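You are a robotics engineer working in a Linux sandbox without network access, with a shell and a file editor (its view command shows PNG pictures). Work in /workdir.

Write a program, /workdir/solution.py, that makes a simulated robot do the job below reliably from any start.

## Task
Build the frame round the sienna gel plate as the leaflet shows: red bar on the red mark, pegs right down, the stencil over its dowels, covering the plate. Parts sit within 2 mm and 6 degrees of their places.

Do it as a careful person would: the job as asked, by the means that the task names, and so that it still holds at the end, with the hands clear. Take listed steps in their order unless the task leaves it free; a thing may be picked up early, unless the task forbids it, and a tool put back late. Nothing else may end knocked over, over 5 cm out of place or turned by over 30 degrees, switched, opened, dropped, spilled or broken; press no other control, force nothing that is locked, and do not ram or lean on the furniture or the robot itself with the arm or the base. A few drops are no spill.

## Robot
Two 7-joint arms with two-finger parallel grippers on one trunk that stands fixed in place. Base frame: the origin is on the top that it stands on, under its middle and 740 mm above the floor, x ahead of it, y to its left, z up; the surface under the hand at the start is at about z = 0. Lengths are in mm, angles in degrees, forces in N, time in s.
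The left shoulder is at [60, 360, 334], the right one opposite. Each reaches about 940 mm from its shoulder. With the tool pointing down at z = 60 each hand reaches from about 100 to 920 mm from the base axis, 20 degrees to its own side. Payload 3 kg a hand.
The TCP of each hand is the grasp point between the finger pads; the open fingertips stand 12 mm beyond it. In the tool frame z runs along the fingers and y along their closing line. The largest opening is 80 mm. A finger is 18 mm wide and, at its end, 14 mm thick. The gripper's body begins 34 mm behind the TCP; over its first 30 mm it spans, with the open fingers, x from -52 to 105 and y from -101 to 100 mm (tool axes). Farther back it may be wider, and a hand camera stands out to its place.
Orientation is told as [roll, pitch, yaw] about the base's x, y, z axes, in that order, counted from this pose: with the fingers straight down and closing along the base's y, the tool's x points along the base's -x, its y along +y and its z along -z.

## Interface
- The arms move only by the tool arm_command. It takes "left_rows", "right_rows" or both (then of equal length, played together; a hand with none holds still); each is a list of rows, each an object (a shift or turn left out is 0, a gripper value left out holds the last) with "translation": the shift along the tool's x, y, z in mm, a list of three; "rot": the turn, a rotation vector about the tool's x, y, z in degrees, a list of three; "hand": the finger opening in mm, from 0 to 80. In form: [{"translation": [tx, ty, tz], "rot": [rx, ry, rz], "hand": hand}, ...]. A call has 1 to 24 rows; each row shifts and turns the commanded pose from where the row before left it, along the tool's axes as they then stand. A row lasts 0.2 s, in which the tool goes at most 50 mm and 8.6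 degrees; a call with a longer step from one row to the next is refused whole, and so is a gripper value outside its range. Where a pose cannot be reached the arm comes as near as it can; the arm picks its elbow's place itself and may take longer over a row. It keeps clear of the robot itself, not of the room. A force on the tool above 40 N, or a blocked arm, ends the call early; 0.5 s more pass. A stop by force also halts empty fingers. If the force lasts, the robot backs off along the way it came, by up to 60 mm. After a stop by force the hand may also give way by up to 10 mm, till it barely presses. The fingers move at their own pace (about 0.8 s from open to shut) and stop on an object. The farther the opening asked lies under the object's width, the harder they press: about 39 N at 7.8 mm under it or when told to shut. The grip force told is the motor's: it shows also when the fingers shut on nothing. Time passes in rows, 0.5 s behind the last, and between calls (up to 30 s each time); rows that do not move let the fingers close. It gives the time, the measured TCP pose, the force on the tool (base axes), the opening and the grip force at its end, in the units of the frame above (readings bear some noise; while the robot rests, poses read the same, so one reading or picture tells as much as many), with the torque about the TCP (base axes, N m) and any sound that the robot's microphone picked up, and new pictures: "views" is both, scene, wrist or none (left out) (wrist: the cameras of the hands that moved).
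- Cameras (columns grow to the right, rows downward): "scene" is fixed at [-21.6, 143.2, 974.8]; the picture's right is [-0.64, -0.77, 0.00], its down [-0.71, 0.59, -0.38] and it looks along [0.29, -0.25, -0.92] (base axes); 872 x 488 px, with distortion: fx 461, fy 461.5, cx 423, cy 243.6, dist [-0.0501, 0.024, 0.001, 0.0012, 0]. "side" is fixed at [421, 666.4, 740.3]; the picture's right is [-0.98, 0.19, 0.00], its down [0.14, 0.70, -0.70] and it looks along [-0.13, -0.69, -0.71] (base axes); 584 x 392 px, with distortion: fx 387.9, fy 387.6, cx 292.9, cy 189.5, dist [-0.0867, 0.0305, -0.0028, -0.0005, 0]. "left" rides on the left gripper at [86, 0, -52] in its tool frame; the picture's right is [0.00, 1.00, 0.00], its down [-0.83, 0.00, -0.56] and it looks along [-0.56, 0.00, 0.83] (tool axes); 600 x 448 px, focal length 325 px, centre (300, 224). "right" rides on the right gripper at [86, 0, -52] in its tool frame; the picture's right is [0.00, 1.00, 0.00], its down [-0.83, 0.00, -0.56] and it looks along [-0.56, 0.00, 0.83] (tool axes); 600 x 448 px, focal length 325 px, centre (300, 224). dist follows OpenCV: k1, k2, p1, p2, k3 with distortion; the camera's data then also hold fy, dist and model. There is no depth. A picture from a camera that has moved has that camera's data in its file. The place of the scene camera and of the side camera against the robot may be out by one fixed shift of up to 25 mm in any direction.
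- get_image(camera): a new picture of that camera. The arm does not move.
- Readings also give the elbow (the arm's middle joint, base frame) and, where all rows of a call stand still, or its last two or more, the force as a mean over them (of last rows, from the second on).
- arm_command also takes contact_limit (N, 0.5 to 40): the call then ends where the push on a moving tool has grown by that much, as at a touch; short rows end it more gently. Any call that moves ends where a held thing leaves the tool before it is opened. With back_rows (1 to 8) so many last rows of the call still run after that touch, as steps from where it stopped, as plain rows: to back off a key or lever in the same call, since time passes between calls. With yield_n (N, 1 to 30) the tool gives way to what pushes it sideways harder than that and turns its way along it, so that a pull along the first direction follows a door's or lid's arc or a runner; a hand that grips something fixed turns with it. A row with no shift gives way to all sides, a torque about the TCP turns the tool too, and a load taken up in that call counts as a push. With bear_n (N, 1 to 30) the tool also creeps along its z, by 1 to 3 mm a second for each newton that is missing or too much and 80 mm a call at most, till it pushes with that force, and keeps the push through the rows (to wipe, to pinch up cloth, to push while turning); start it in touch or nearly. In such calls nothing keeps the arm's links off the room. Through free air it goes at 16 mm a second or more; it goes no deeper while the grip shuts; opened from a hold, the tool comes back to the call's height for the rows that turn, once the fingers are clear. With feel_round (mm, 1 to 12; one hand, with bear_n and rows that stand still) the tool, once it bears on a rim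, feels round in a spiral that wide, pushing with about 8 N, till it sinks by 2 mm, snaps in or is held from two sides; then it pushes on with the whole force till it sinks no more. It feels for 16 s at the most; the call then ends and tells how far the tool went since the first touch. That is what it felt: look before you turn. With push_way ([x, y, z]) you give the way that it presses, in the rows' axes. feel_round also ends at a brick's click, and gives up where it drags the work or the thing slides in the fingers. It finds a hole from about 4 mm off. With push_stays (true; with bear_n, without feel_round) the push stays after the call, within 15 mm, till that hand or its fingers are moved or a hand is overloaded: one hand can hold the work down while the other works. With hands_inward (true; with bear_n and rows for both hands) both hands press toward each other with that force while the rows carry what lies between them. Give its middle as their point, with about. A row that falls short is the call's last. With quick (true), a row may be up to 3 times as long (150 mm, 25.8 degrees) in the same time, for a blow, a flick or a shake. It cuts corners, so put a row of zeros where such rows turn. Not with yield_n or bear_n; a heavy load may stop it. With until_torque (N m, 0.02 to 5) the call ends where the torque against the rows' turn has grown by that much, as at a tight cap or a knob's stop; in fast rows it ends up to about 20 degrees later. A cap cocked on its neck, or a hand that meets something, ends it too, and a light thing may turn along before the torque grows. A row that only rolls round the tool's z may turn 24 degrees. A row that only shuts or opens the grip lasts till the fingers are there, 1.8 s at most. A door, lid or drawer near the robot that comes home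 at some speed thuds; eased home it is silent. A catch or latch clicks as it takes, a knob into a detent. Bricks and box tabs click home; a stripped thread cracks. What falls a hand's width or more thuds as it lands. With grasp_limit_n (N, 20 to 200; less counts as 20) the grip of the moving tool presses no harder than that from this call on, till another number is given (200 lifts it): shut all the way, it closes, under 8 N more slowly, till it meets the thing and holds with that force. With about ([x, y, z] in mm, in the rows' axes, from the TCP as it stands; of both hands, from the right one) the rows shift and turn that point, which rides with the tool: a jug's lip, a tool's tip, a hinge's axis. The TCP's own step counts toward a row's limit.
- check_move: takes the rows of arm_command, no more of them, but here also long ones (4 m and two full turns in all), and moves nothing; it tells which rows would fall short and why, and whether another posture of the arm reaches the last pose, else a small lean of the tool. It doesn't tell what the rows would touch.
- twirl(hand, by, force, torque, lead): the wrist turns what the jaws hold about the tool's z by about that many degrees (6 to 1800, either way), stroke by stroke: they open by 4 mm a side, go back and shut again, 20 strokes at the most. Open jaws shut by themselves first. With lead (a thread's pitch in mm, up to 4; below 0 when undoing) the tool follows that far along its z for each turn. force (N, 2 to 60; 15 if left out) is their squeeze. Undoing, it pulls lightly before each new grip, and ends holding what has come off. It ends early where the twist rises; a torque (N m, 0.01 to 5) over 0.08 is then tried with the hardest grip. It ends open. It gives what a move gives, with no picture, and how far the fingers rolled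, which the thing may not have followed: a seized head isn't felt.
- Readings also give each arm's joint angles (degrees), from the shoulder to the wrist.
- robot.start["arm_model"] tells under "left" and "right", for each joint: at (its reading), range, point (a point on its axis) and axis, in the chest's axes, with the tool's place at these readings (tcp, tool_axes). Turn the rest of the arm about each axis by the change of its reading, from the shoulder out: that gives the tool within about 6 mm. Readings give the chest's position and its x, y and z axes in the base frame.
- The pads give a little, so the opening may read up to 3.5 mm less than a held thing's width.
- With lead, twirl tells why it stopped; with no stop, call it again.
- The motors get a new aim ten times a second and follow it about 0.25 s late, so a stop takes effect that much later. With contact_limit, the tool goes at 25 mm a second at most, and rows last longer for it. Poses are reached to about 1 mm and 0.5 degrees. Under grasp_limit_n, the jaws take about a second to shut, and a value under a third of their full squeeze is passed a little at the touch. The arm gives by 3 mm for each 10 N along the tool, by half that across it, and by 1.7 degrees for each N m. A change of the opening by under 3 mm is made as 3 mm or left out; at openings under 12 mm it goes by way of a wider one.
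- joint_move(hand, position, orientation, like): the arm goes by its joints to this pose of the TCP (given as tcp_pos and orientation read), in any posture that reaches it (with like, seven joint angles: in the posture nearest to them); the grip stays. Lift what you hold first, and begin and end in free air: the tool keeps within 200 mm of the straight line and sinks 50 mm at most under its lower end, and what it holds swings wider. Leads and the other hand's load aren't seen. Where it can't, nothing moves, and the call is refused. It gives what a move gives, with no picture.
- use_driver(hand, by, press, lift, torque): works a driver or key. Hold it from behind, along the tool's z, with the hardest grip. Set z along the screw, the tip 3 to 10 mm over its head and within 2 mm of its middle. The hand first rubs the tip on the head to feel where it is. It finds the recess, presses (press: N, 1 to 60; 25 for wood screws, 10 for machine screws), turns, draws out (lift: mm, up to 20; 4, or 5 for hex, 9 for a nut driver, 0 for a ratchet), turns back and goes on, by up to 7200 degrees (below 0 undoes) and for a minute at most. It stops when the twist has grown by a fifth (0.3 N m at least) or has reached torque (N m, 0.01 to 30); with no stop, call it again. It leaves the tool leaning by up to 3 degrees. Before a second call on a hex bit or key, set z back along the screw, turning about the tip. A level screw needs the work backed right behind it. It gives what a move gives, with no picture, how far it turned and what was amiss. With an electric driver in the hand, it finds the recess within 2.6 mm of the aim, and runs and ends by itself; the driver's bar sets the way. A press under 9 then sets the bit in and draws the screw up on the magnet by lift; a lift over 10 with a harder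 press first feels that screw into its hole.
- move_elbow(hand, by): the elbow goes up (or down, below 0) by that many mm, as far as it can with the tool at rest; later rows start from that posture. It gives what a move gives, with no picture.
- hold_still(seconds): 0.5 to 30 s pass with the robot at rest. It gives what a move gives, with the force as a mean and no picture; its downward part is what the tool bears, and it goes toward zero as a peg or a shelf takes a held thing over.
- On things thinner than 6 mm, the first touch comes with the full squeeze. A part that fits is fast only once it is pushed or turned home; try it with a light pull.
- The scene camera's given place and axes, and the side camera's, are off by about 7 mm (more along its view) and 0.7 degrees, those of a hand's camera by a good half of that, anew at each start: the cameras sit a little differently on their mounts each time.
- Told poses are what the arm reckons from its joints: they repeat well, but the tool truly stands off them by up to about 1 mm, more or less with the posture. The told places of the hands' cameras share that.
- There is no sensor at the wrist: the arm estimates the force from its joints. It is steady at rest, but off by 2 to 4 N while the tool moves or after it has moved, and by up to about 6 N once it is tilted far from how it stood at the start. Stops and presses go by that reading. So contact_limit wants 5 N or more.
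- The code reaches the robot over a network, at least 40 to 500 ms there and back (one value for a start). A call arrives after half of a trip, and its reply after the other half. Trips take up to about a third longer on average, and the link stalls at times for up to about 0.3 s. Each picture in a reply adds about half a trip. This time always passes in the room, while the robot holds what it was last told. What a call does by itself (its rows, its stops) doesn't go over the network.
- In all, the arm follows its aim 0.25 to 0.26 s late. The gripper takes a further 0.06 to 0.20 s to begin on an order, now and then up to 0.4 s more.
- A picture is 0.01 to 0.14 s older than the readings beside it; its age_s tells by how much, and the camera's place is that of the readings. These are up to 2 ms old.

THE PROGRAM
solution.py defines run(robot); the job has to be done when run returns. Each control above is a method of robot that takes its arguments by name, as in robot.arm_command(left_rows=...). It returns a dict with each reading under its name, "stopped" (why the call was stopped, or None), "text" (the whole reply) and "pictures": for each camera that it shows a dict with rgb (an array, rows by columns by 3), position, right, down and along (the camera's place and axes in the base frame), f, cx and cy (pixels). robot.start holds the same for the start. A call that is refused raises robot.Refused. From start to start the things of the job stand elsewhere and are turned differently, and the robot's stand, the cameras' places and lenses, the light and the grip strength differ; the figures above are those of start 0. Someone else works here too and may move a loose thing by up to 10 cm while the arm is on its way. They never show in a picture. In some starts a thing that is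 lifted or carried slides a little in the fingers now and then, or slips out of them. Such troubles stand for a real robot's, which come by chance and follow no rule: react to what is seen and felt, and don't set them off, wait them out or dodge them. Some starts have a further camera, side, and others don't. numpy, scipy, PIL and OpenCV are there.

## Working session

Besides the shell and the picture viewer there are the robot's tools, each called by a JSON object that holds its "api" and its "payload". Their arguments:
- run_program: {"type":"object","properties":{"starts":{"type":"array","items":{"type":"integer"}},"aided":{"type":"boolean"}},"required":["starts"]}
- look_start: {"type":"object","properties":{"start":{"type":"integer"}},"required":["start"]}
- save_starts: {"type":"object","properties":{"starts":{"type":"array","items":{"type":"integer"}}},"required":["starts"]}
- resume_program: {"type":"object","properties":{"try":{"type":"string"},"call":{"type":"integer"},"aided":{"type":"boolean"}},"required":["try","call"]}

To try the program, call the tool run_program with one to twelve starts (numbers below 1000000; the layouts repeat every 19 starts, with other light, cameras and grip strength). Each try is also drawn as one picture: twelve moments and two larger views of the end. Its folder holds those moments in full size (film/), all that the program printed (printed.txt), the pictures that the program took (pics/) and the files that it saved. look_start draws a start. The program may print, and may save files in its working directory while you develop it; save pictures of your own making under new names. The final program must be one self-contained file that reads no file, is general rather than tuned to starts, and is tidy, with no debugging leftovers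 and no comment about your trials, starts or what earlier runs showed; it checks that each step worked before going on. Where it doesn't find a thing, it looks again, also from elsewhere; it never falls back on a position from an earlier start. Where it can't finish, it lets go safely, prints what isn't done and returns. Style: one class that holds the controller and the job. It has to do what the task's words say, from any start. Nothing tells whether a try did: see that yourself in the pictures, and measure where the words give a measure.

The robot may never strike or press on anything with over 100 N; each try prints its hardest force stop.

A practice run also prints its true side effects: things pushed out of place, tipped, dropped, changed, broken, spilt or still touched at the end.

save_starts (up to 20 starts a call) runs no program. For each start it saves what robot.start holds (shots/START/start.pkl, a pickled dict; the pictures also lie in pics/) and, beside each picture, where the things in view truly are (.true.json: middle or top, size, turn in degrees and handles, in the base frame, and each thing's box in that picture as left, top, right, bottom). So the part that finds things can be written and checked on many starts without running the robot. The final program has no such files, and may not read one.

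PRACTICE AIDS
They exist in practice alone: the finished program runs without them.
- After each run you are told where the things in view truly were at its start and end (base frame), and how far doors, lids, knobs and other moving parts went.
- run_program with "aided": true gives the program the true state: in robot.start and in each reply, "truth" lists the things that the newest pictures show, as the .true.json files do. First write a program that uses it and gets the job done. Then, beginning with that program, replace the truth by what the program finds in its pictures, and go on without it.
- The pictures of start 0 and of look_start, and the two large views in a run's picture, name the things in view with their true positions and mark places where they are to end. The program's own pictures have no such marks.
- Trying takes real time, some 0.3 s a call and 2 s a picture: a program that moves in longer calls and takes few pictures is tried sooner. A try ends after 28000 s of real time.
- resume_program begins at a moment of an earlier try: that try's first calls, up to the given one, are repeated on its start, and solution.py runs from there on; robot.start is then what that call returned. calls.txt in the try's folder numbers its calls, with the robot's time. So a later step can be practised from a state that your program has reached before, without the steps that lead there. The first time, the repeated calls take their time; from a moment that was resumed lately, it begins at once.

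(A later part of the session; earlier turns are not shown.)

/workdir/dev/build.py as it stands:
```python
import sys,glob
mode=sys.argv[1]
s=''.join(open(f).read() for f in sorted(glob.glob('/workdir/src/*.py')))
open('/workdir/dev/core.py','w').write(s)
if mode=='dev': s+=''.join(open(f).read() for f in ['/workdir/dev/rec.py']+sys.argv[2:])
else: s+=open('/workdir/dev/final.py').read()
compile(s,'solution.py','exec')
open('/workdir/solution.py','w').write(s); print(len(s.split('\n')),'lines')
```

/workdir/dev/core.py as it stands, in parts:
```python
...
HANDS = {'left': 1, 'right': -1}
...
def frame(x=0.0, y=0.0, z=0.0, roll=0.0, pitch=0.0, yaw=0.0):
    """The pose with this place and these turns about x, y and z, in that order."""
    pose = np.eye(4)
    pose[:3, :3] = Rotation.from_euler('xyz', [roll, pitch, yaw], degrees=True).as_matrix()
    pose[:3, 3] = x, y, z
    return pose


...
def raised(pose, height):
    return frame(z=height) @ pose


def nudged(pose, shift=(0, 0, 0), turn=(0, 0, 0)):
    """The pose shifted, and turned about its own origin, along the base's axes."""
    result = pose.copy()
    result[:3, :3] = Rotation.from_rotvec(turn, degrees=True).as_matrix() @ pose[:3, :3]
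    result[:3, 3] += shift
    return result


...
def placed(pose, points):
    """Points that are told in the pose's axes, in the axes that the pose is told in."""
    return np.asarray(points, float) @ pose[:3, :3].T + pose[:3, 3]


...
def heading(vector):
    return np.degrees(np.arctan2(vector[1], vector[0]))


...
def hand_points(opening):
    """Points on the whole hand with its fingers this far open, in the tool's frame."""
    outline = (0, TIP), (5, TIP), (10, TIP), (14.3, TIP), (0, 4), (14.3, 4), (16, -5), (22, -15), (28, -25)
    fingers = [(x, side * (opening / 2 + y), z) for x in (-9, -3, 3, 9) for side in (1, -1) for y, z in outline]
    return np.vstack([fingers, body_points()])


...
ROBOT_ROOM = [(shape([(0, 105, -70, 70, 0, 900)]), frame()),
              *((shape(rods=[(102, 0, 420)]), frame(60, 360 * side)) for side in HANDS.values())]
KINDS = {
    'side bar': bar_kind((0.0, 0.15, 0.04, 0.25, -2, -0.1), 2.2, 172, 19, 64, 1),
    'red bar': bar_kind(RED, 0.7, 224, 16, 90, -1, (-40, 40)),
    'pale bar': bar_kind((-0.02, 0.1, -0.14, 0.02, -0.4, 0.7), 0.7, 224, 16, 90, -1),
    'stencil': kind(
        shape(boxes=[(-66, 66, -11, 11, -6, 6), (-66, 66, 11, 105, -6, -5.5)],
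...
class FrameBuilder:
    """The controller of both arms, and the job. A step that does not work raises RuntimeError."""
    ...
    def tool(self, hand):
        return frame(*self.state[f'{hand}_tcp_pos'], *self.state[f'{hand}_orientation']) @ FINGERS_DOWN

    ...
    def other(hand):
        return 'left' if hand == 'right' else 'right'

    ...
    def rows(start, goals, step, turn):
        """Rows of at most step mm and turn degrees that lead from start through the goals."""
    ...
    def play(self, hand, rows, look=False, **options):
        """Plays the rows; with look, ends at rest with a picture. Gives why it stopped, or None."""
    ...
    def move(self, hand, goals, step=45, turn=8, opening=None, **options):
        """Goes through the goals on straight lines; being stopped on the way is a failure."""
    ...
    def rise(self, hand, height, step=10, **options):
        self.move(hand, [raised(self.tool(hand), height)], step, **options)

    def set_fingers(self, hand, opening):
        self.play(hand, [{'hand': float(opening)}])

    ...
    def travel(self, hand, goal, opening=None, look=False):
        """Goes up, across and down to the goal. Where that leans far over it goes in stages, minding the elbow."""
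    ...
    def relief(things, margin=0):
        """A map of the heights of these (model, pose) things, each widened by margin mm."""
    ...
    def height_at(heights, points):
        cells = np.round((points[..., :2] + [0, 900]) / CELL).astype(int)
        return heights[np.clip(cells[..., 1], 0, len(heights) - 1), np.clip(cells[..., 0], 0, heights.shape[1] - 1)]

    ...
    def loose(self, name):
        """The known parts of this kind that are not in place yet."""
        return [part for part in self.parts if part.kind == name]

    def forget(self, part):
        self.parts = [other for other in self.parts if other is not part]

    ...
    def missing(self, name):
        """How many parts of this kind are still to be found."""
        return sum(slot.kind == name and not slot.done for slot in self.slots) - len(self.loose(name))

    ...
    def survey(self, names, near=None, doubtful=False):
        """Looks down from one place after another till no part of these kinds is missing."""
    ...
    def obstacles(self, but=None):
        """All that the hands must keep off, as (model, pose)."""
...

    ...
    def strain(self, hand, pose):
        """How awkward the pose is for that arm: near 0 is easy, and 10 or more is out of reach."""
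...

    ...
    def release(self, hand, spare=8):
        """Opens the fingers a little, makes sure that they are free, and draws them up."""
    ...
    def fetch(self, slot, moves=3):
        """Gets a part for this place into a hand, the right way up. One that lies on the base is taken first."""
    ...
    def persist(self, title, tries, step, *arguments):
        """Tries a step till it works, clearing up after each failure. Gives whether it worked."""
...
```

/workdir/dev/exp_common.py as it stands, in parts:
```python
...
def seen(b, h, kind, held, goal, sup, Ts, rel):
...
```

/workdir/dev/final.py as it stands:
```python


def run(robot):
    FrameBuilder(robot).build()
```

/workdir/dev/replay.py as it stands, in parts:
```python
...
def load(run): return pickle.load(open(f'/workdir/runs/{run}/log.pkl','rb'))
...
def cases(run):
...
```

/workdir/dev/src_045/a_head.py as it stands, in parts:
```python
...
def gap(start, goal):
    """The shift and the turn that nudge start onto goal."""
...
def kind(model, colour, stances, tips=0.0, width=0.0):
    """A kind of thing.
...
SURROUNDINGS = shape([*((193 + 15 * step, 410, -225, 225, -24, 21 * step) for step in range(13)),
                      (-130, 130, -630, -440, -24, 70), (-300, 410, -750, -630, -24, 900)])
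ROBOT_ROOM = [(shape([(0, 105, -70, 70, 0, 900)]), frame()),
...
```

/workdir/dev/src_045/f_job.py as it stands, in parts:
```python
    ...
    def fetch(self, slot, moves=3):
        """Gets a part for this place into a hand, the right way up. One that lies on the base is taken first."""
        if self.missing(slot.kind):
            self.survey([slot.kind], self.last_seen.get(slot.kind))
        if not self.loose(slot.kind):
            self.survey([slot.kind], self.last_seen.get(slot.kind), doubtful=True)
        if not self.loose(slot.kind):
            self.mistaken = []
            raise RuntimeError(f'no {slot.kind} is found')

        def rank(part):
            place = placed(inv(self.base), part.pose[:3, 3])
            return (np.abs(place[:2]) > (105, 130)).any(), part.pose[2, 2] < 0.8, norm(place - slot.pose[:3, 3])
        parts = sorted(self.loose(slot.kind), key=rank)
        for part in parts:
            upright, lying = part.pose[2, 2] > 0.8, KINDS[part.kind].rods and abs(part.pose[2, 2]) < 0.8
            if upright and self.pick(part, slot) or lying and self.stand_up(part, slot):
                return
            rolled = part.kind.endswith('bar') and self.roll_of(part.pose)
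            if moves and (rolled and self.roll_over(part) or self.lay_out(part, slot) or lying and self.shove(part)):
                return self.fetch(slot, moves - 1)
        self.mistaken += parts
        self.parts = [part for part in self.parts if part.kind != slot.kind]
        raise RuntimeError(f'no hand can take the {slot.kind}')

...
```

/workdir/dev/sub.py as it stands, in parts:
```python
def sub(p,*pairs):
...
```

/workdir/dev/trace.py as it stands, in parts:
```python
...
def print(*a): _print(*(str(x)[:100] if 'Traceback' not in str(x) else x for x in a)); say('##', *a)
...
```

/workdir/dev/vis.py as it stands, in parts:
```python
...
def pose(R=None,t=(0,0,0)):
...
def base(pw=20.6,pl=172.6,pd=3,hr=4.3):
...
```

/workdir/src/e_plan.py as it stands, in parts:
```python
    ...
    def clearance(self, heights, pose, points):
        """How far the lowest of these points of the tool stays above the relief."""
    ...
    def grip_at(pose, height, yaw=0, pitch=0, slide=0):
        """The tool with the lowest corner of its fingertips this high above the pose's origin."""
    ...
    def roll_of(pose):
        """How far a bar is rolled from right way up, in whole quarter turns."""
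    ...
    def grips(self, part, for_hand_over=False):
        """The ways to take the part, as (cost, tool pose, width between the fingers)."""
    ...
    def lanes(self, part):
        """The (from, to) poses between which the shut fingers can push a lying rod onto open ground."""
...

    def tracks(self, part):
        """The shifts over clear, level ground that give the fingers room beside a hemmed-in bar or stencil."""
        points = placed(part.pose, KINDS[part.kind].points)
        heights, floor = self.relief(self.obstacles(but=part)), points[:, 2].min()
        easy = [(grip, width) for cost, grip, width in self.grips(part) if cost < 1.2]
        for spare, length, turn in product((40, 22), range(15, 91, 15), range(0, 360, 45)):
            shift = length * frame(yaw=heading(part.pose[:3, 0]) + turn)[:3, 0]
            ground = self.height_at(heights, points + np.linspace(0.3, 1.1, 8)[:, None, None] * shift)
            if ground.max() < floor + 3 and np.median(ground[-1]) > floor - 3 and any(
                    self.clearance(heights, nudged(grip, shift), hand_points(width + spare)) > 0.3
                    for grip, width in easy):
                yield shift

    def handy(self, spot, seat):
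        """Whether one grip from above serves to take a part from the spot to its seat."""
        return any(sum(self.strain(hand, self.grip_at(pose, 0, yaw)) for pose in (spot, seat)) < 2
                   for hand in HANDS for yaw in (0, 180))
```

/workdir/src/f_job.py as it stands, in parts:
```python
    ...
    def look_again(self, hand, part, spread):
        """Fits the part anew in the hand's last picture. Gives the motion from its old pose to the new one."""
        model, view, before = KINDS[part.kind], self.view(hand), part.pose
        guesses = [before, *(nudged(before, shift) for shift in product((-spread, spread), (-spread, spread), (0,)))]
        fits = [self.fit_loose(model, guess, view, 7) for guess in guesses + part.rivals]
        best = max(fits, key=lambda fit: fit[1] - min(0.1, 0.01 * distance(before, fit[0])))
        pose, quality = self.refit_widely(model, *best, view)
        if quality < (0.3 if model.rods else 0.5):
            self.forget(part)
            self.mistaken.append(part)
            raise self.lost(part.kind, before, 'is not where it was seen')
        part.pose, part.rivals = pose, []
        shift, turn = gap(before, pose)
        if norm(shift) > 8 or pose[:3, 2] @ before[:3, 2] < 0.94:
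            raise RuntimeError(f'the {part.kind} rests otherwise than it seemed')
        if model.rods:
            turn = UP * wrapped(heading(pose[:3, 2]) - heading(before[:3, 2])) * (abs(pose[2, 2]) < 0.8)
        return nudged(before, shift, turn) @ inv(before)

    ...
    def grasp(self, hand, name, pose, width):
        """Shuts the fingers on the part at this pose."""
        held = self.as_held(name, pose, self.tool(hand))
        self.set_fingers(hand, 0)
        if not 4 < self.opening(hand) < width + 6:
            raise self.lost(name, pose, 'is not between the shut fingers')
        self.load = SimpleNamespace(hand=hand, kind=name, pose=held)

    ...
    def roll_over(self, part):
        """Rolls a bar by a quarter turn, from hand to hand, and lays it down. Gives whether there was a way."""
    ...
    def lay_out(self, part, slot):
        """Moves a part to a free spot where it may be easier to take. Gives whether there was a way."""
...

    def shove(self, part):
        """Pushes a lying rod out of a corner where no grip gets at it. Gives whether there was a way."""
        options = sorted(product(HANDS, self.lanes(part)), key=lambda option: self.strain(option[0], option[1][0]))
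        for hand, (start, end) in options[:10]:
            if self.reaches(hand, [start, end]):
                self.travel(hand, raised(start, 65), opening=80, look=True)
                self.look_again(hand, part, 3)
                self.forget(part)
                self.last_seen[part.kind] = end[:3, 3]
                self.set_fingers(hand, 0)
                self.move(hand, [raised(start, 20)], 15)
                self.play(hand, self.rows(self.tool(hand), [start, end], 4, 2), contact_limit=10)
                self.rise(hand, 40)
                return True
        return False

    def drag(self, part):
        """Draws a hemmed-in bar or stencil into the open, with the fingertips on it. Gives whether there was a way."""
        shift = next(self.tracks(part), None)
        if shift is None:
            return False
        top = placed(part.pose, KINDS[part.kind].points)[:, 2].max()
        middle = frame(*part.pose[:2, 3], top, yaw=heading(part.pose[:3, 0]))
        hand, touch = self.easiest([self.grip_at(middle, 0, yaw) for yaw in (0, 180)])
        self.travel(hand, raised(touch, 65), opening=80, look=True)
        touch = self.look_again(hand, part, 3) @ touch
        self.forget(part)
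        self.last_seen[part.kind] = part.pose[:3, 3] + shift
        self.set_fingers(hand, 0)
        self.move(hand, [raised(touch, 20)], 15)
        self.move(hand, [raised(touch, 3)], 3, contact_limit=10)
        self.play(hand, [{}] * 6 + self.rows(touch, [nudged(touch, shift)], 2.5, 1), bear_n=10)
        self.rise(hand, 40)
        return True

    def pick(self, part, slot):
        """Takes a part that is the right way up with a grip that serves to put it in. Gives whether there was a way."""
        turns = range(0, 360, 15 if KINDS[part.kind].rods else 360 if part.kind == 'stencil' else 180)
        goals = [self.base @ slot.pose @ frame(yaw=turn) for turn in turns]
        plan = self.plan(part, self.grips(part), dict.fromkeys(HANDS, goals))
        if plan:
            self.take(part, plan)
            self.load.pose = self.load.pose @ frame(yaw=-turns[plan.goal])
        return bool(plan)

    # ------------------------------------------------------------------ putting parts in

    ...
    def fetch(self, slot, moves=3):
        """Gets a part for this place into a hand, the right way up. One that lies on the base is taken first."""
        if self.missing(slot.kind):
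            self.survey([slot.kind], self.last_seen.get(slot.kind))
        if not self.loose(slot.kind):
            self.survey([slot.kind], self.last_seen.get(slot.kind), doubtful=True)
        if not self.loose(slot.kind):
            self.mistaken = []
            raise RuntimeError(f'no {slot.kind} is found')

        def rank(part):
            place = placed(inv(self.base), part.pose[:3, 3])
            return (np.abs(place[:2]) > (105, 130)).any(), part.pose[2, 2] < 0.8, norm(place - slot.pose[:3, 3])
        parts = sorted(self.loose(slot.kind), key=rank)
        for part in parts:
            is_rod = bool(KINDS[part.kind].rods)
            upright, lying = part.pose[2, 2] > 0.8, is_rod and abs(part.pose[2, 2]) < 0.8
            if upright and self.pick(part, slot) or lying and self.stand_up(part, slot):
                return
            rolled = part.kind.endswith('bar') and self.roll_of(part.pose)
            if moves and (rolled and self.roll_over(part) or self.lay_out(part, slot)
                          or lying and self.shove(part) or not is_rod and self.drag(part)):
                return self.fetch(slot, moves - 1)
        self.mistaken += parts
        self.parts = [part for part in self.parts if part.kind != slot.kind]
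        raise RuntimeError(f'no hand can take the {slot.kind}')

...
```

```bash
cd /workdir; cat > dev/t_moved.py <<'EOF'
"""offline: is there a way to take a part after it has been shifted at random?"""
import sys,glob,copy,collections; sys.path.insert(0,'/workdir/dev')
from replay import *
rng=np.random.default_rng(int(sys.argv[2])); tally=collections.Counter()
class Way(Exception): pass
def way(name):
    def f(self,*a,**k): raise Way(name)
    return f
FrameBuilder.reaches=lambda s,h,g: all(s.strain(h,x)<10 for x in g)
FrameBuilder.take=lambda s,*a: (_ for _ in ()).throw(Way(sys._getframe(1).f_code.co_name))
FrameBuilder.travel=lambda s,*a,**k: (_ for _ in ()).throw(Way(sys._getframe(1).f_code.co_name))
for d in sorted(glob.glob(f'/workdir/runs/{sys.argv[1]}*')):
    run=d.split('/')[-1]; cs=cases(run); seen=set()
    for name,i,st,a in cs:
        n=sum(s.done for s in st['slots'])
        if name!='plan' or n in seen or st['slots'][n].kind=='peg': continue
        seen.add(n)
        for rep in range(int(sys.argv[3])):
            b=FrameBuilder(SimpleNamespace(start=None)); vars(b).update(copy.deepcopy(st)); b.tried=[]
            part=min(b.loose(a[0].kind),key=lambda p:norm(p.pose-a[0].pose)); b.parts=[p for p in b.parts if p is part or p.kind!=part.kind or True]
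            H=b.relief(b.obstacles(but=part)+ROBOT_ROOM,2); m=KINDS[part.kind]; floor=placed(part.pose,m.points)[:,2].min()
            for _ in range(200):
                r,t=rng.uniform(20,100),rng.uniform(0,2*np.pi); p=nudged(part.pose,(r*np.cos(t),r*np.sin(t),0),(0,0,rng.uniform(-15,15)))
                g=b.height_at(H,placed(p,m.points))
                if g.max()<floor+2.5 and np.percentile(g,30)>floor-2.5: break
            else: continue
            part.pose=p; others=[q for q in b.loose(part.kind) if q is not part]
            b.loose=lambda name:[part]; b.missing=lambda name:0
            try: b.fetch(b.slots[n]); res='?'
            except Way as w: res=str(w)
            except RuntimeError as e: res='FAIL'; print(run,n,part.kind,p[:3,3].round(),round(heading(p[:3,0])),p[2,2].round(1),e,flush=True)
            tally[part.kind,res]+=1
print(sorted(tally.items()))
EOF
time python dev/t_moved.py 048 0 3
```

```text
048_start114 2 red bar [ 350. -346.   20.] -176 1.0 no hand can take the red bar
048_start115 8 dowel [127.  31.  18.] 5 1.0 no hand can take the dowel
048_start121 8 dowel [162. 297.  18.] -2 1.0 no hand can take the dowel
048_start123 0 side bar [ 419. -256.   22.] -176 1.0 no hand can take the side bar
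[(('dowel', 'FAIL'), 2), (('dowel', 'hand_over'), 2), (('dowel', 'lay_out'), 4), (('dowel', 'pick'), 64), (('pale bar', 'pick'), 36), (('red bar', 'FAIL'), 1), (('red bar', 'pick'), 35), (('side bar', 'FAIL'), 1), (('side bar', 'drag'), 4), (('side bar', 'pick'), 67), (('stencil', 'pick'), 36)]
real	0m18.565s
user	0m18.713s
sys	0m0.028s
```

```bash
cd /workdir; python - <<'EOF'
import sys; sys.path.insert(0,'dev')
from sub import sub
sub('src/a_head.py',('(-130, 130, -630, -440, -24, 70)','(-130, 130, -630, -440, -24, 37)'))
sub('src/e_plan.py',('''    def handy(self, spot, seat):''','''    def neighbours(self, part):
        """The other loose bars, or the stencil, that lie within a finger's room of the part."""
        room = self.relief([(KINDS[part.kind], part.pose)], 24)
        return [other for other in self.parts if other is not part and not KINDS[other.kind].rods
                and self.height_at(room, placed(other.pose, KINDS[other.kind].points)).any()]

    def handy(self, spot, seat):'''))
sub('src/f_job.py',('''[self.grip_at(middle, 0, yaw) for yaw in (0, 180)])''','''[self.grip_at(middle, 0, yaw) for yaw in range(0, 360, 90)])'''),
('''        self.forget(part)
        self.last_seen[part.kind] = part.pose[:3, 3] + shift
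        self.set_fingers(hand, 0)
''','''        self.set_fingers(hand, 0)
'''),
('''bear_n=10)
        self.rise(hand, 40)
        return True
''','''bear_n=10)
        part.pose = nudged(part.pose, gap(touch, self.tool(hand))[0] * (1, 1, 0))
        self.rise(hand, 20)
        self.rise(hand, 45, opening=80, look=True)
        self.look_again(hand, part, 3)
        return True

    def rearrange(self, part, slot):
        """Turns or moves a part that no grip serves for, or what hems it in. Gives whether there was a way."""
        if part.kind.endswith('bar') and self.roll_of(part.pose) and self.roll_over(part) or self.lay_out(part, slot):
            return True
        if KINDS[part.kind].rods:
            return abs(part.pose[2, 2]) < 0.8 and self.shove(part)
        return any(self.drag(other) for other in (part, *self.neighbours(part)))
'''),
('''            is_rod = bool(KINDS[part.kind].rods)
            upright, lying = part.pose[2, 2] > 0.8, is_rod and abs(part.pose[2, 2]) < 0.8
''','''            upright, lying = part.pose[2, 2] > 0.8, KINDS[part.kind].rods and abs(part.pose[2, 2]) < 0.8
'''),
('''            rolled = part.kind.endswith('bar') and self.roll_of(part.pose)
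            if moves and (rolled and self.roll_over(part) or self.lay_out(part, slot)
                          or lying and self.shove(part) or not is_rod and self.drag(part)):
''','''            if moves and self.rearrange(part, slot):
'''))
sub('dev/t_moved.py',("FrameBuilder.travel=lambda s,*a,**k: (_ for _ in ()).throw(Way(sys._getframe(1).f_code.co_name))\n",
"""FrameBuilder.travel=lambda s,*a,**k: (_ for _ in ()).throw(Way(sys._getframe(1).f_code.co_name))
_drag=FrameBuilder.drag; DR=[]
def drag(s,p):
    try: return _drag(s,p)
    except Way: p.pose=nudged(p.pose,next(s.tracks(p))*.9); DR.append(p.kind); return True
FrameBuilder.drag=drag
"""),("except Way as w: res=str(w)","except Way as w: res=str(w)+'+'*len(DR)"),("            part.pose=p;","            DR.clear(); part.pose=p;"))
EOF
sed -i "s/^wrap('drag'.*/wrap('drag', lambda s, r, c, p: '%s -> %s %s %s !!' % (p.kind, r, P(p.pose), truths(s, p.kind, p.pose)))/" dev/trace.py
python dev/build.py dev dev/trace.py; time python dev/t_moved.py 048 0 25
```

```text
1570 lines
048_start112 8 dowel [124. -21.  18.] 10 1.0 no hand can take the dowel
048_start112 8 dowel [115.   5.  18.] -4 1.0 no hand can take the dowel
048_start112 8 dowel [138.  24.  18.] -15 1.0 no hand can take the dowel
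048_start112 8 dowel [124.  64.  18.] -6 1.0 no hand can take the dowel
048_start112 8 dowel [130.  56.  18.] -4 1.0 no hand can take the dowel
048_start112 8 dowel [124.  80.  18.] 5 1.0 no hand can take the dowel
048_start112 8 dowel [126.  17.  18.] 12 1.0 no hand can take the dowel
048_start112 8 dowel [121.  61.  18.] 7 1.0 no hand can take the dowel
048_start113 9 dowel [120. 236.   6.] 2 0.0 no hand can take the dowel
048_start113 9 dowel [ 94. 244.   6.] -6 0.0 no hand can take the dowel
048_start113 9 dowel [150. 276.   6.] -1 0.0 no hand can take the dowel
048_start113 9 dowel [181. 322.   6.] -9 0.0 no hand can take the dowel
048_start113 9 dowel [158. 270.   6.] 13 0.0 no hand can take the dowel
048_start113 9 dowel [102. 240.   6.] 2 0.0 no hand can take the dowel
048_start115 8 dowel [143.  10.  18.] -2 1.0 no hand can take the dowel
048_start115 8 dowel [124.  56.  18.] 6 1.0 no hand can take the dowel
048_start115 8 dowel [136. -30.  18.] 1 1.0 no hand can take the dowel
048_start115 8 dowel [ 96. 108.  18.] -12 1.0 no hand can take the dowel
048_start115 8 dowel [134.  42.  18.] 14 1.0 no hand can take the dowel
048_start117 8 dowel [211. 248.  31.] -14 1.0 no hand can take the dowel
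048_start118 8 dowel [96. 85. 18.] -10 1.0 no hand can take the dowel
048_start118 8 dowel [143.  63.  18.] 12 1.0 no hand can take the dowel
048_start118 8 dowel [108.  85.  18.] -11 1.0 no hand can take the dowel
048_start121 8 dowel [153. 273.  18.] 12 1.0 no hand can take the dowel
048_start121 8 dowel [181. 332.  18.] 9 1.0 no hand can take the dowel
048_start121 8 dowel [181. 359.  18.] 3 1.0 no hand can take the dowel
048_start121 8 dowel [157. 285.  18.] -5 1.0 no hand can take the dowel
048_start121 8 dowel [183. 323.  18.] -11 1.0 no hand can take the dowel
048_start121 8 dowel [179. 316.  18.] 6 1.0 no hand can take the dowel
048_start121 8 dowel [121. 244.  18.] -8 1.0 no hand can take the dowel
048_start121 8 dowel [151. 286.  18.] 7 1.0 no hand can take the dowel
048_start121 8 dowel [189. 392.  18.] -6 1.0 no hand can take the dowel
048_start121 9 dowel [105. 164.   6.] 5 0.0 no hand can take the dowel
048_start122 8 dowel [89. 80. 18.] 15 1.0 no hand can take the dowel
048_start122 9 dowel [165. 278.  18.] 8 1.0 no hand can take the dowel
048_start122 9 dowel [184. 377.  18.] 10 1.0 no hand can take the dowel
048_start122 9 dowel [163. 317.  18.] 14 1.0 no hand can take the dowel
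048_start122 9 dowel [158. 287.  18.] -4 1.0 no hand can take the dowel
048_start122 9 dowel [131. 254.  18.] 5 1.0 no hand can take the dowel
048_start122 9 dowel [166. 281.  18.] 4 1.0 no hand can take the dowel
048_start122 9 dowel [148. 276.  18.] -11 1.0 no hand can take the dowel
[(('dowel', 'FAIL'), 41), (('dowel', 'hand_over'), 17), (('dowel', 'lay_out'), 26), (('dowel', 'pick'), 516), (('pale bar', 'pick'), 300), (('red bar', 'pick'), 293), (('red bar', 'pick+'), 7), (('side bar', 'pick'), 554), (('side bar', 'pick+'), 41), (('side bar', 'pick++'), 5), (('stencil', 'lay_out'), 1), (('stencil', 'pick'), 299)]
real	2m46.350s
user	2m45.983s
sys	0m0.102s
```

```bash
cd /workdir; cat > dev/hem.py <<'EOF'

def dev_main(robot):
    b = FrameBuilder(robot)
    try:
        b.persist('look', 2, b.prepare)
        b.persist('fetch', 3, b.fetch, b.slots[0]); hand = b.load.hand
        pale, red = b.loose('pale bar')[0].pose, b.loose('red bar')[0].pose
        spot = frame(*((pale + red)[:2, 3] / 2), b.base[2, 3] - 12 + 9.5 + 7, yaw=heading(pale[:3, 0]))
        if len(b.loose('side bar')) and int(abs(robot.start['left_tcp_pos'][0]) * 10) % 2: spot = spot @ frame(15)
        put = min((spot @ frame(yaw=y) @ inv(b.load.pose) for y in (0, 180)), key=lambda p: b.strain(hand, p))
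        b.travel(hand, raised(put, 15)); b.move(hand, [put], 2); b.release(hand)
        b.last_seen['side bar'] = spot[:3, 3]
        for slot in b.slots[:4]:
            b.tried = []
            if not b.persist(slot.kind, 5, b.install, slot): break
    finally: pickle.dump(CASES, open('cases.pkl', 'wb'))
EOF
python dev/build.py dev dev/trace.py dev/hem.py
```

```text
1586 lines
```

{"api": "run_program", "payload": {"starts": [114,115,111], "aided": true}}

```text
start 114: the program ran to its end; ended at 381 s after 158 calls; force stops 0; side effects: none; picture: runs/049_start114/film.png
truly, at the start (base frame, mm): dark side bar middle [385.0, 183.0, 22.0], turned -88.0 degrees; dark side bar middle [385.0, -167.0, 22.0], turned -92.0 degrees; pale front bar middle [385.0, -227.0, 20.0], turned 1.0 degrees; red back bar middle [385.0, -287.0, 20.0], turned -1.0 degrees; yellow peg middle [245.0, -167.0, 30.0], turned -90.0 degrees; yellow peg middle [245.0, -217.0, 30.0], turned -90.0 degrees; yellow peg middle [245.0, -267.0, 30.0], turned -90.0 degrees; yellow peg middle [245.0, -317.0, 30.0], turned -90.0 degrees; register dowel middle [232.0, 155.0, 30.0], turned 81.0 degrees; register dowel middle [245.0, 258.0, 30.0], turned -90.0 degrees; framed pebble stencil middle [351.0, 309.0, 19.0], turned -145.0 degrees; frame leaflet middle [620.0, 8.0, 133.0], turned -90.0 degrees; frame project board middle [355.0, 8.0, 16.0], turned -90.0 degrees; gel plate base middle [320.0, 8.0, 26.0], turned -90.0 degrees; teal t-shirt middle [329.0, -496.0, 32.0], its own corners (two of the hem, then the upper outer ends) [[242.0, -503.0, 2.0], [314.0, -491.0, 1.0], [374.0, -594.0, 1.0], [270.0, -420.0, 1.0]], the middle of its top edge [416.0, -519.0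, 2.0], 21% lying open
truly, at the end (base frame, mm): dark side bar middle [320.0, -81.0, 31.0], turned -90.0 degrees; dark side bar middle [385.0, -264.0, 22.0], turned 12.0 degrees; pale front bar middle [385.0, -224.0, 20.0], turned 2.0 degrees; red back bar middle [384.0, -316.0, 20.0], turned -3.0 degrees; yellow peg middle [245.0, -167.0, 30.0], turned -90.0 degrees; yellow peg middle [245.0, -217.0, 30.0], turned -90.0 degrees; yellow peg middle [245.0, -267.0, 30.0], turned -90.0 degrees; yellow peg middle [245.0, -317.0, 30.0], turned -90.0 degrees; register dowel middle [232.0, 155.0, 30.0], turned 81.0 degrees; register dowel middle [245.0, 258.0, 30.0], turned -90.0 degrees; framed pebble stencil middle [351.0, 309.0, 19.0], turned -145.0 degrees; teal t-shirt middle [329.0, -496.0, 32.0], its own corners (two of the hem, then the upper outer ends) [[242.0, -503.0, 2.0], [314.0, -491.0, 1.0], [374.0, -594.0, 1.0], [270.0, -420.0, 1.0]], the middle of its top edge [416.0, -519.0, 2.0], 21% lying open; frame project board middle [355.0, 8.0, 16.0], turned -90.0 degrees; gel plate base middle [320.0, 8.0, 26.0], turned -90.0 degrees; frame leaflet middle [620.0, 8.0, 133.0], turned -90.0 degrees
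side bar: the red bar is not where it was seen
side bar: the side bar is not where it was seen
side bar: the side bar is not where it was seen
side bar: the pale bar is not where it was seen
side bar: stopped in row 5 (left hand): the force on the tool changed by as much as was asked; the c
side bar: stopped in row 4 (left hand): the force on the tool changed by as much as was asked; the c
side bar: stopped in row 4 (left hand): the force on the tool changed by as much as was asked; the c
side bar: stopped in row 5 (left hand): the force on the tool changed by as much as was asked; the c
cpu 33 s

start 115: the program ran to its end; ended at 368 s after 177 calls; force stops 0; side effects: none; picture: runs/049_start115/film.png
truly, at the start (base frame, mm): dark side bar middle [385.0, 83.0, 22.0], turned -88.0 degrees; dark side bar middle [385.0, -267.0, 22.0], turned -92.0 degrees; pale front bar middle [385.0, -327.0, 20.0], turned 1.0 degrees; red back bar middle [385.0, -387.0, 20.0], turned -1.0 degrees; yellow peg middle [245.0, -267.0, 30.0], turned -90.0 degrees; yellow peg middle [245.0, -317.0, 30.0], turned -90.0 degrees; yellow peg middle [245.0, -367.0, 30.0], turned -90.0 degrees; yellow peg middle [245.0, -417.0, 30.0], turned -90.0 degrees; register dowel middle [168.0, 52.0, 18.0], turned 78.0 degrees; register dowel middle [150.0, 188.0, 18.0], turned 4.0 degrees; framed pebble stencil middle [344.0, 220.0, 19.0], turned -35.0 degrees; frame leaflet middle [620.0, -92.0, 133.0], turned -90.0 degrees; frame project board middle [355.0, -92.0, 16.0], turned -90.0 degrees; gel plate base middle [320.0, -92.0, 26.0], turned -90.0 degrees; teal t-shirt middle [329.0, -596.0, 32.0], its own corners (two of the hem, then the upper outer ends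) [[241.0, -604.0, 2.0], [314.0, -591.0, 1.0], [374.0, -694.0, 1.0], [270.0, -520.0, 1.0]], the middle of its top edge [416.0, -619.0, 2.0], 21% lying open
truly, at the end (base frame, mm): dark side bar middle [320.0, -2.0, 31.0], turned -90.0 degrees; dark side bar middle [320.0, -182.0, 31.0], turned -90.0 degrees; pale front bar middle [256.0, -91.0, 32.0], turned 90.0 degrees; red back bar middle [384.0, -92.0, 32.0], turned 90.0 degrees; yellow peg middle [245.0, -267.0, 30.0], turned -90.0 degrees; yellow peg middle [245.0, -317.0, 30.0], turned -90.0 degrees; yellow peg middle [245.0, -367.0, 30.0], turned -90.0 degrees; yellow peg middle [245.0, -417.0, 30.0], turned -90.0 degrees; register dowel middle [168.0, 52.0, 18.0], turned 78.0 degrees; register dowel middle [150.0, 188.0, 18.0], turned 4.0 degrees; framed pebble stencil middle [344.0, 221.0, 19.0], turned -35.0 degrees; gel plate base middle [320.0, -92.0, 26.0], turned -90.0 degrees; frame project board middle [355.0, -92.0, 16.0], turned -90.0 degrees; frame leaflet middle [620.0, -92.0, 133.0], turned -90.0 degrees; teal t-shirt middle [329.0, -596.0, 32.0], its own corners (two of the hem, then the upper outer ends) [[241.0, -604.0, 2.0], [314.0, -591.0, 1.0], [374.0, -694.0, 1.0], [270.0, -520.0, 1.0]], the middle of its top edge [416.0, -619.0, 2.0], 21% lying open
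fetch: stopped in row 5 (left hand): the force on the tool changed by as much as was asked; the comm
fetch: the side bar is not where it was seen
cpu 31 s

start 111: the program ran to its end; ended at 86 s after 34 calls; force stops 0; side effects: gf side is still touched; picture: runs/049_start111/film.png
truly, at the start (base frame, mm): dark side bar middle [385.0, 33.0, 22.0], turned -88.0 degrees; dark side bar middle [385.0, -317.0, 22.0], turned -92.0 degrees; pale front bar middle [385.0, -377.0, 20.0], turned 1.0 degrees; red back bar middle [385.0, -437.0, 20.0], turned -1.0 degrees; yellow peg middle [245.0, -317.0, 30.0], turned -90.0 degrees; yellow peg middle [245.0, -367.0, 30.0], turned -90.0 degrees; yellow peg middle [245.0, -417.0, 30.0], turned -90.0 degrees; yellow peg middle [245.0, -467.0, 30.0], turned -90.0 degrees; register dowel middle [154.0, 22.0, 18.0], turned 72.0 degrees; register dowel middle [279.0, 143.0, 30.0], turned 37.0 degrees; framed pebble stencil middle [438.0, 151.0, 19.0], turned 8.0 degrees; frame leaflet middle [620.0, -142.0, 133.0], turned -90.0 degrees; teal t-shirt middle [329.0, -646.0, 32.0], its own corners (two of the hem, then the upper outer ends) [[242.0, -653.0, 2.0], [314.0, -641.0, 1.0], [374.0, -744.0, 1.0], [270.0, -570.0, 1.0]], the middle of its top edge [416.0, -669.0, 2.0], 21% lying open; gel plate base middle [320.0, -142.0, 26.0], turned -90.0 degrees; frame project board middle [355.0, -142.0, 16.0], turned -90.0 degrees
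truly, at the end (base frame, mm): dark side bar middle [385.0, 33.0, 22.0], turned -88.0 degrees; dark side bar middle [385.0, -377.0, 52.0], turned -90.0 degrees; pale front bar middle [385.0, -377.0, 20.0], turned 1.0 degrees; red back bar middle [385.0, -437.0, 20.0], turned -1.0 degrees; yellow peg middle [245.0, -317.0, 30.0], turned -90.0 degrees; yellow peg middle [245.0, -467.0, 30.0], turned -90.0 degrees; register dowel middle [154.0, 22.0, 18.0], turned 72.0 degrees; register dowel middle [279.0, 143.0, 30.0], turned 37.0 degrees; framed pebble stencil middle [438.0, 151.0, 19.0], turned 8.0 degrees; frame project board middle [355.0, -142.0, 16.0], turned -90.0 degrees; gel plate base middle [320.0, -142.0, 26.0], turned -90.0 degrees; teal t-shirt middle [329.0, -646.0, 32.0], its own corners (two of the hem, then the upper outer ends) [[242.0, -653.0, 2.0], [314.0, -641.0, 1.0], [374.0, -744.0, 1.0], [270.0, -570.0, 1.0]], the middle of its top edge [416.0, -669.0, 2.0], 21% lying open; frame leaflet middle [620.0, -142.0, 133.0], turned -90.0 degrees
Traceback (most recent call last):
  File "solution.py", line 1508, in run
    try: dev_main(rec)
         ~~~~~~~~^^^^^
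  File "solution.py", line 1580, in dev_main
    b.travel(hand, raised(put, 15)); b.move(hand, [put], 2); b.release(hand)
    ~~~~~~~~^^^^^^^^^^^^^^^^^^^^^^^
  File "solution.py", line 378, in travel
    raise RuntimeError(f'the {hand} arm did not get where it was sent')
RuntimeError: the left arm did not get where it was sent

cpu 16 s
```

```bash
cd /workdir; sed -e 's/ peg0[^ ]*//g; s/ dowe0[^ ]*//g; s/ sten0[^ ]*//g' runs/049_start114/trace.txt | cut -c1-200; grep "drag" runs/049_start115/trace.txt | cut -c1-200
```

```text
  15   34s note_parts: side0.72(385,-166,21) red 0.77(385,-286,20) pale0.63(385,-226,20)
  20   50s note_parts: side0.75(385,183,21) side0.72(385,-166,21) red 0.77(385,-286,20) pale0.63(385,-226,20)
  21   50s plan: side bar (384.8 -166.4 21.5|z -0.00 -0.00 1.00|x178) -> left cost 0.5 open 38 grip (384.8 -166.4 36.0|z 0.00 -0.00 -1.00|x-2) put (320.2 -82.1 45.5|z -0.00 -0.00 -1.00|x-0)
  24   66s look_again: side bar (384.8 -167.4 21.3|z -0.00 0.00 1.00|x178) q0.82 ERR[-0.2 -0.4 -0.7] t0/0
  28   75s grasp: left w19.1 f33 held (-0.1 0.0 14.9|z -0.00 -0.00 -1.00|x180)
  39  100s note_parts: red 0.77(385,-286,20) pale0.63(385,-226,20) side0.75(385,183,21) side0.67(384,-256,21)
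  39  100s plan: side bar (384.2 -255.8 21.4|z -0.00 0.00 1.00|x2) -> none !!
  39  100s plan: side bar (384.2 -255.8 21.4|z -0.00 0.00 1.00|x2) -> none !!
  39  100s drag: side bar -> False (384.2 -255.8 21.4|z -0.00 0.00 1.00|x2)  ERR[-0.8 0.2 -0.6] t0/0 !!
  45  116s look_again: red bar (384.8 -287.4 20.2|z 0.00 0.00 1.00|x179) q0.90 ERR[-0.2 -0.4 0.2] t0/0
## side bar: the red bar is not where it was seen
  53  135s recover: hover q0.25 (388.2 -319.1 20.1|z 0.00 0.00 1.00|x177) ERR[3.2 -21.1 -1.9] t0/90 !!
  53  135s plan: side bar (384.2 -255.8 21.4|z -0.00 0.00 1.00|x2) -> none !!
  53  135s plan: side bar (384.2 -255.8 21.4|z -0.00 0.00 1.00|x2) -> none !!
  56  139s look_again: side bar (384.1 -256.9 21.4|z -0.00 0.00 1.00|x2) q0.84 ERR[-0.9 -0.9 -0.6] t0/0
## side bar: the side bar is not where it was seen
  64  158s recover: hover q0.20 (388.8 -282.5 21.4|z -0.04 0.00 1.00|x-1) ERR[3.8 -29.5 -0.6] t3/0 !!
  69  170s note_parts: pale0.63(385,-226,20) side0.75(385,183,21) side0.74(384,-252,21)
  69  170s plan: side bar (384.3 -252.4 21.5|z -0.00 0.00 1.00|x2) -> none !!
  69  170s plan: side bar (384.3 -252.4 21.5|z -0.00 0.00 1.00|x2) -> none !!
  74  184s look_again: side bar (384.3 -253.2 21.5|z -0.00 0.00 1.00|x2) q0.85 ERR[-0.7 -0.2 -0.5] t0/0
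## side bar: the side bar is not where it was seen
  82  204s recover: hover q0.20 (382.1 -283.8 21.4|z -0.00 0.00 1.00|x-0) ERR[-2.9 -19.8 -0.6] t0/90 !!
  87  214s note_parts: pale0.63(385,-226,20) side0.75(385,183,21) side0.44(383,-263,19)
  88  214s plan: side bar (385.0 183.0 21.5|z 0.00 0.00 1.00|x2) -> right cost 0.9 open 38 grip (385.0 183.0 36.0|z -0.00 -0.00 -1.00|x2) put (320.2 -82.1 45.5|z 0.00 0.00 -1.00|x-0)
  91  226s look_again: side bar (384.9 183.2 21.4|z -0.00 0.00 1.00|x2) q0.82 ERR[-0.1 0.2 -0.6] t0/0
  95  235s grasp: right w19.1 f32 held (-0.2 0.0 14.7|z 0.00 -0.00 -1.00|x-0)
  99  244s fit_load: side bar held (-0.1 -0.0 18.4|z 0.00 -0.00 -1.00|x-0) w18.7 ERR[0.1 0.4 -0.6] t0/0
 101  247s fit_load: side bar held (-0.1 0.0 18.4|z 0.00 -0.00 -1.00|x-0) w18.7 ERR[0.3 0.4 -0.2] t0/0
 110  273s measure: side bar err mean [-0.3 0.3 0.1] max 0.7 base [319.8 8.6 24.0] ERR[-0.4 -0.1 -0.3] t0/0
 110  273s plan: side bar (383.5 -263.3 19.0|z -0.03 -1.00 -0.00|x178) -> none !!
 110  273s plan: side bar (383.5 -263.3 19.0|z -0.03 -1.00 -0.00|x178) -> none !!
 110  273s drag: side bar -> False (383.5 -263.3 19.0|z -0.03 -1.00 -0.00|x178)  ERR[-1.5 0.7 -3.0] t90/90 !! !!
 115  288s look_again: pale bar (384.8 -227.6 20.3|z 0.00 0.00 1.00|x1) q0.88 ERR[-0.2 -0.6 0.3] t0/0
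## side bar: the pale bar is not where it was seen
 123  306s recover: hover q0.30 (387.3 -208.1 20.3|z 0.00 0.00 1.00|x1) ERR[2.3 19.9 0.3] t0/0 !!
 124  306s plan: side bar (383.5 -263.3 19.0|z -0.03 -1.00 -0.00|x178) -> left cost 1.1 open 38 grip (425.4 -264.8 29.3|z -0.00 0.00 -1.00|x-2) put (472.0 7.3 157.3|z -0.00 -0.71 -0.71|x-0)
 126  312s look_again: side bar (384.3 -264.7 22.0|z -0.03 -1.00 -0.00|x178) q0.85 ERR[-0.7 -0.7 -0.0] t90/90
## [stop] 129 stopped in row 5 (left hand): the force on the tool changed by as much as was asked; the commanded pose now li
## side bar: stopped in row 5 (left hand): the force on the tool changed by as much as was asked; the commanded pose now lies on the row's line, as far along as the tool got
 131  323s recover: done
 132  323s plan: side bar (384.3 -264.7 22.0|z -0.03 -1.00 -0.00|x178) -> left cost 1.4 open 38 grip (342.3 -263.3 32.3|z -0.00 0.00 -1.00|x178) put (388.0 7.3 157.3|z -0.00 -0.71 -0.71|x180)
 135  332s look_again: side bar (384.3 -264.7 22.0|z -0.03 -1.00 -0.00|x178) q0.77 ERR[-0.7 -0.7 -0.0] t90/90
## [stop] 138 stopped in row 4 (left hand): the force on the tool changed by as much as was asked; the commanded pose now li
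## side bar: stopped in row 4 (left hand): the force on the tool changed by as much as was asked; the commanded pose now lies on the row's line, as far along as the tool got
 140  342s recover: done
 141  342s plan: side bar (384.3 -264.7 22.0|z -0.03 -1.00 -0.00|x178) -> left cost 2.1 open 38 grip (426.2 -266.1 32.2|z -0.00 0.00 -1.00|x-2) put (472.0 7.3 157.3|z -0.00 -0.71 -0.71|x-0)
 144  352s look_again: side bar (384.0 -264.7 21.7|z -0.03 -1.00 -0.00|x178) q0.87 ERR[-1.0 -0.7 -0.3] t90/90
## [stop] 147 stopped in row 4 (left hand): the force on the tool changed by as much as was asked; the commanded pose now li
## side bar: stopped in row 4 (left hand): the force on the tool changed by as much as was asked; the commanded pose now lies on the row's line, as far along as the tool got
 149  361s recover: done
 150  361s plan: side bar (384.0 -264.7 21.7|z -0.03 -1.00 -0.00|x178) -> left cost 2.4 open 38 grip (342.0 -263.2 32.2|z -0.00 0.00 -1.00|x178) put (388.0 7.3 157.3|z -0.00 -0.71 -0.71|x180)
 153  370s look_again: side bar (384.2 -264.6 21.8|z -0.03 -1.00 -0.00|x178) q0.79 ERR[-0.8 -0.6 -0.2] t90/90
## [stop] 156 stopped in row 5 (left hand): the force on the tool changed by as much as was asked; the commanded pose now li
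## side bar: stopped in row 5 (left hand): the force on the tool changed by as much as was asked; the commanded pose now lies on the row's line, as far along as the tool got
 158  381s recover: done
## cpu 33 s
  63  130s drag: side bar -> False (385.6 -356.1 21.5|z -0.00 -0.00 1.00|x1)  ERR[0.6 -0.1 -0.5] t0/0 !!
  72  149s drag: red bar -> True (386.9 -411.3 20.3|z 0.00 -0.00 1.00|x178)  ERR[0.9 -0.3 0.3] t0/0 !!
  72  149s drag: side bar -> False (385.6 -356.1 21.5|z -0.00 -0.00 1.00|x1)  ERR[0.6 -0.1 -0.5] t0/0 !!
  83  172s drag: pale bar -> True (383.6 -303.6 20.1|z 0.00 0.02 1.00|x-3)  ERR[-0.4 0.4 0.1] t1/0 !!
```

```bash
cd /workdir; python - <<'EOF'
import sys; sys.path.insert(0,'dev')
from replay import *
for run in ('047_start104','049_start114','049_start115'):
  log=load(run)
  for i,(n,k,r) in enumerate(log):
    if 'bear_n' in k and 'feel_round' not in k:
        h='left' if 'left_rows' in k else 'right'; p=log[i-1][2]
        print(run,i,h,len(k[h+'_rows']),'from',p[h+'_tcp_pos'],p[h+'_orientation'],p[h+'_force'],'to',r[h+'_tcp_pos'],r[h+'_orientation'],r[h+'_force'],r[h+'_wrist_torque'],round(r['time_s']-p['time_s'],1))
EOF
```

```text
047_start104 26 left 19 from [401.2, -193.2, 46.4] [0.2, 0.0, 178.0] [-0.3, 0.8, 1.9] to [402.7, -167.1, 43.6] [0.8, 0.2, 178.1] [-1.5, -5.7, 10.1] [-0.06, -0.28, 0.04] 4.3
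049_start114 49 left 18 from [384.9, -286.5, 43.4] [0.1, 0.0, -91.1] [0.4, 0.4, 0.9] to [384.9, -316.3, 33.1] [0.1, 0.0, -90.6] [0.0, 0.2, -0.8] [0.03, -0.06, 0.04] 4.5
049_start114 60 left 18 from [383.8, -256.9, 46.5] [0.3, 0.2, -88.3] [1.0, 0.5, 0.7] to [384.6, -286.4, 36.7] [0.3, 0.1, -88.3] [-0.9, 2.2, 1.4] [-0.06, -0.12, 0.01] 4.6
049_start114 78 left 19 from [384.1, -253.1, 46.3] [0.4, 0.1, -88.2] [1.4, 1.6, 1.2] to [385.1, -283.2, 36.1] [0.1, 0.3, -88.3] [-2.0, 1.8, -1.2] [-0.03, -0.21, -0.24] 4.7
049_start114 119 left 18 from [384.5, -227.7, 43.2] [0.0, 0.1, -89.1] [0.4, -0.2, 0.2] to [383.3, -197.7, 35.2] [0.1, -0.2, -89.2] [0.1, 0.0, 0.2] [0.08, -0.12, 0.15] 4.5
049_start115 70 right 19 from [385.0, -386.6, 43.2] [-0.1, 0.2, -0.8] [-0.5, 0.2, 1.3] to [385.1, -414.5, 40.3] [0.1, 0.0, -0.9] [-3.0, 7.2, 8.5] [0.0, -0.11, 0.01] 4.3
049_start115 81 left 18 from [384.7, -326.8, 42.4] [0.0, -0.2, -89.2] [1.4, -1.3, -1.5] to [384.5, -301.7, 40.1] [-0.1, -0.8, -89.4] [-2.8, -5.4, 9.8] [-0.06, -0.28, -0.02] 4.1
```

```bash
cd /workdir; python - <<'EOF'
import sys,re; sys.path.insert(0,'dev')
from sub import sub
s=open('src/e_plan.py').read()
a=s.index('    def tracks(self, part):'); b=s.index('    def neighbours(self, part):')
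s=s[:a]+'''    def tracks(self, part):
        """The same for a hemmed-in bar or stencil, with the fingertips leaning on its upper edge lest it roll."""
        points = placed(part.pose, KINDS[part.kind].points)
        heights, floor, top = self.relief(self.obstacles(but=part) + ROBOT_ROOM), points[:, 2].min(), points[:, 2].max()
        easy = [(grip, width) for cost, grip, width in self.grips(part) if cost < 1.2]
        for turn, (yaw, pitch) in product(range(0, 360, 90), ((180, 30), (0, -22))):
            lane = frame(*part.pose[:2, 3], top, yaw=heading(part.pose[:3, 0]) + turn)
            rear = placed(inv(lane), points[points[:, 2] > top - 3])[:, 0].min()
            start = self.grip_at(lane, -2.5, yaw, pitch, rear - 3)
            for spare, length in product((40, 22), range(15, 91, 15)):
                shifts = np.linspace(0, length, 8)[:, None] * lane[:3, 0]
                ground, way = self.height_at(heights, points + shifts[2:, None]), [nudged(start, s) for s in shifts]
                if (ground.max() < floor + 3 and np.median(ground[-1]) > floor - 3
                        and all(self.clearance(heights, pose, hand_points(0)) > 0.3 for pose in way)
                        and any(self.clearance(heights, nudged(grip, shifts[-1]), hand_points(width + spare)) > 0.3
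                                for grip, width in easy)):
                    yield way[0], way[-1]
                    break

'''+s[b:]
open('src/e_plan.py','w').write(s)
s=open('src/f_job.py').read()
a=s.index('    def shove(self, part):'); b=s.index('    def pick(self, part, slot):')
s=s[:a]+'''    def shove(self, part):
        """Pushes a part out of a corner where no grip gets at it. Gives whether there was a way."""
        ways, before = self.lanes(part) if KINDS[part.kind].rods else self.tracks(part), part.pose
        options = sorted(product(HANDS, ways), key=lambda option: self.strain(option[0], option[1][0]))
        for hand, way in options[:10]:
            if self.reaches(hand, way):
                self.travel(hand, raised(way[0], 65), opening=80, look=True)
                self.look_again(hand, part, 3)
                start, end = (nudged(pose, gap(before, part.pose)[0]) for pose in way)
                self.forget(part)
                self.last_seen[part.kind] = end[:3, 3]
                self.set_fingers(hand, 0)
                self.move(hand, [raised(start, 20)], 15)
                for goal in (start, end):
                    self.play(hand, self.rows(self.tool(hand), [goal], 3, 2), contact_limit=10)
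                self.rise(hand, 40)
                return True
        return False

    def rearrange(self, part, slot):
        """Turns or moves a part that no grip serves for, or what hems it in. Gives whether there was a way."""
        if part.kind.endswith('bar') and self.roll_of(part.pose) and self.roll_over(part) or self.lay_out(part, slot):
            return True
        if KINDS[part.kind].rods:
            return abs(part.pose[2, 2]) < 0.8 and self.shove(part)
        return any(self.shove(other) for other in (part, *self.neighbours(part)))

'''+s[b:]
open('src/f_job.py','w').write(s)
sub('src/f_job.py',('''        if self.missing(slot.kind):
            self.survey([slot.kind], self.last_seen.get(slot.kind))
''','''        for name in KINDS:
            if name == slot.kind or name in self.last_seen:
                self.survey([name], self.last_seen.get(name))
'''))
sub('dev/t_moved.py',("""_drag=FrameBuilder.drag; DR=[]
def drag(s,p):
    try: return _drag(s,p)
    except Way: p.pose=nudged(p.pose,next(s.tracks(p))*.9); DR.append(p.kind); return True
FrameBuilder.drag=drag
""","""_shove=FrameBuilder.shove; DR=[]; LAST=[]
def reaches(s,h,g): LAST[:]=g; return all(s.strain(h,x)<10 for x in g)
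FrameBuilder.reaches=reaches; FrameBuilder.survey=lambda *a,**k: None
def shove(s,p):
    try: return _shove(s,p)
    except Way: p.pose=nudged(p.pose,gap(*LAST)[0]*.95); DR.append(p.kind); return True
FrameBuilder.shove=shove
"""),("st['slots'][n].kind=='peg'","st['slots'][n].kind in ('peg','dowel')"))
EOF
sed -i "s/^wrap('drag'.*/wrap('shove', lambda s, r, c, p: '%s -> %s %s %s !!' % (p.kind, r, P(p.pose), truths(s, p.kind, p.pose)))/" dev/trace.py
python dev/build.py dev dev/trace.py dev/hem.py; awk 'length>120' src/*.py; time python dev/t_moved.py 048 0 25
```

```text
1576 lines
048_start112 0 side bar [ 348. -289.   22.] 180 1.0 no hand can take the side bar
048_start121 0 side bar [ 414. -254.   22.] 179 1.0 no hand can take the side bar
048_start121 0 side bar [ 395. -254.   22.] -179 1.0 no hand can take the side bar
[(('pale bar', 'pick'), 300), (('red bar', 'pick'), 297), (('red bar', 'pick+'), 3), (('side bar', 'FAIL'), 3), (('side bar', 'pick'), 564), (('side bar', 'pick+'), 32), (('side bar', 'pick++'), 1), (('stencil', 'lay_out'), 1), (('stencil', 'pick'), 299)]
real	0m59.108s
user	0m59.231s
sys	0m0.048s
```

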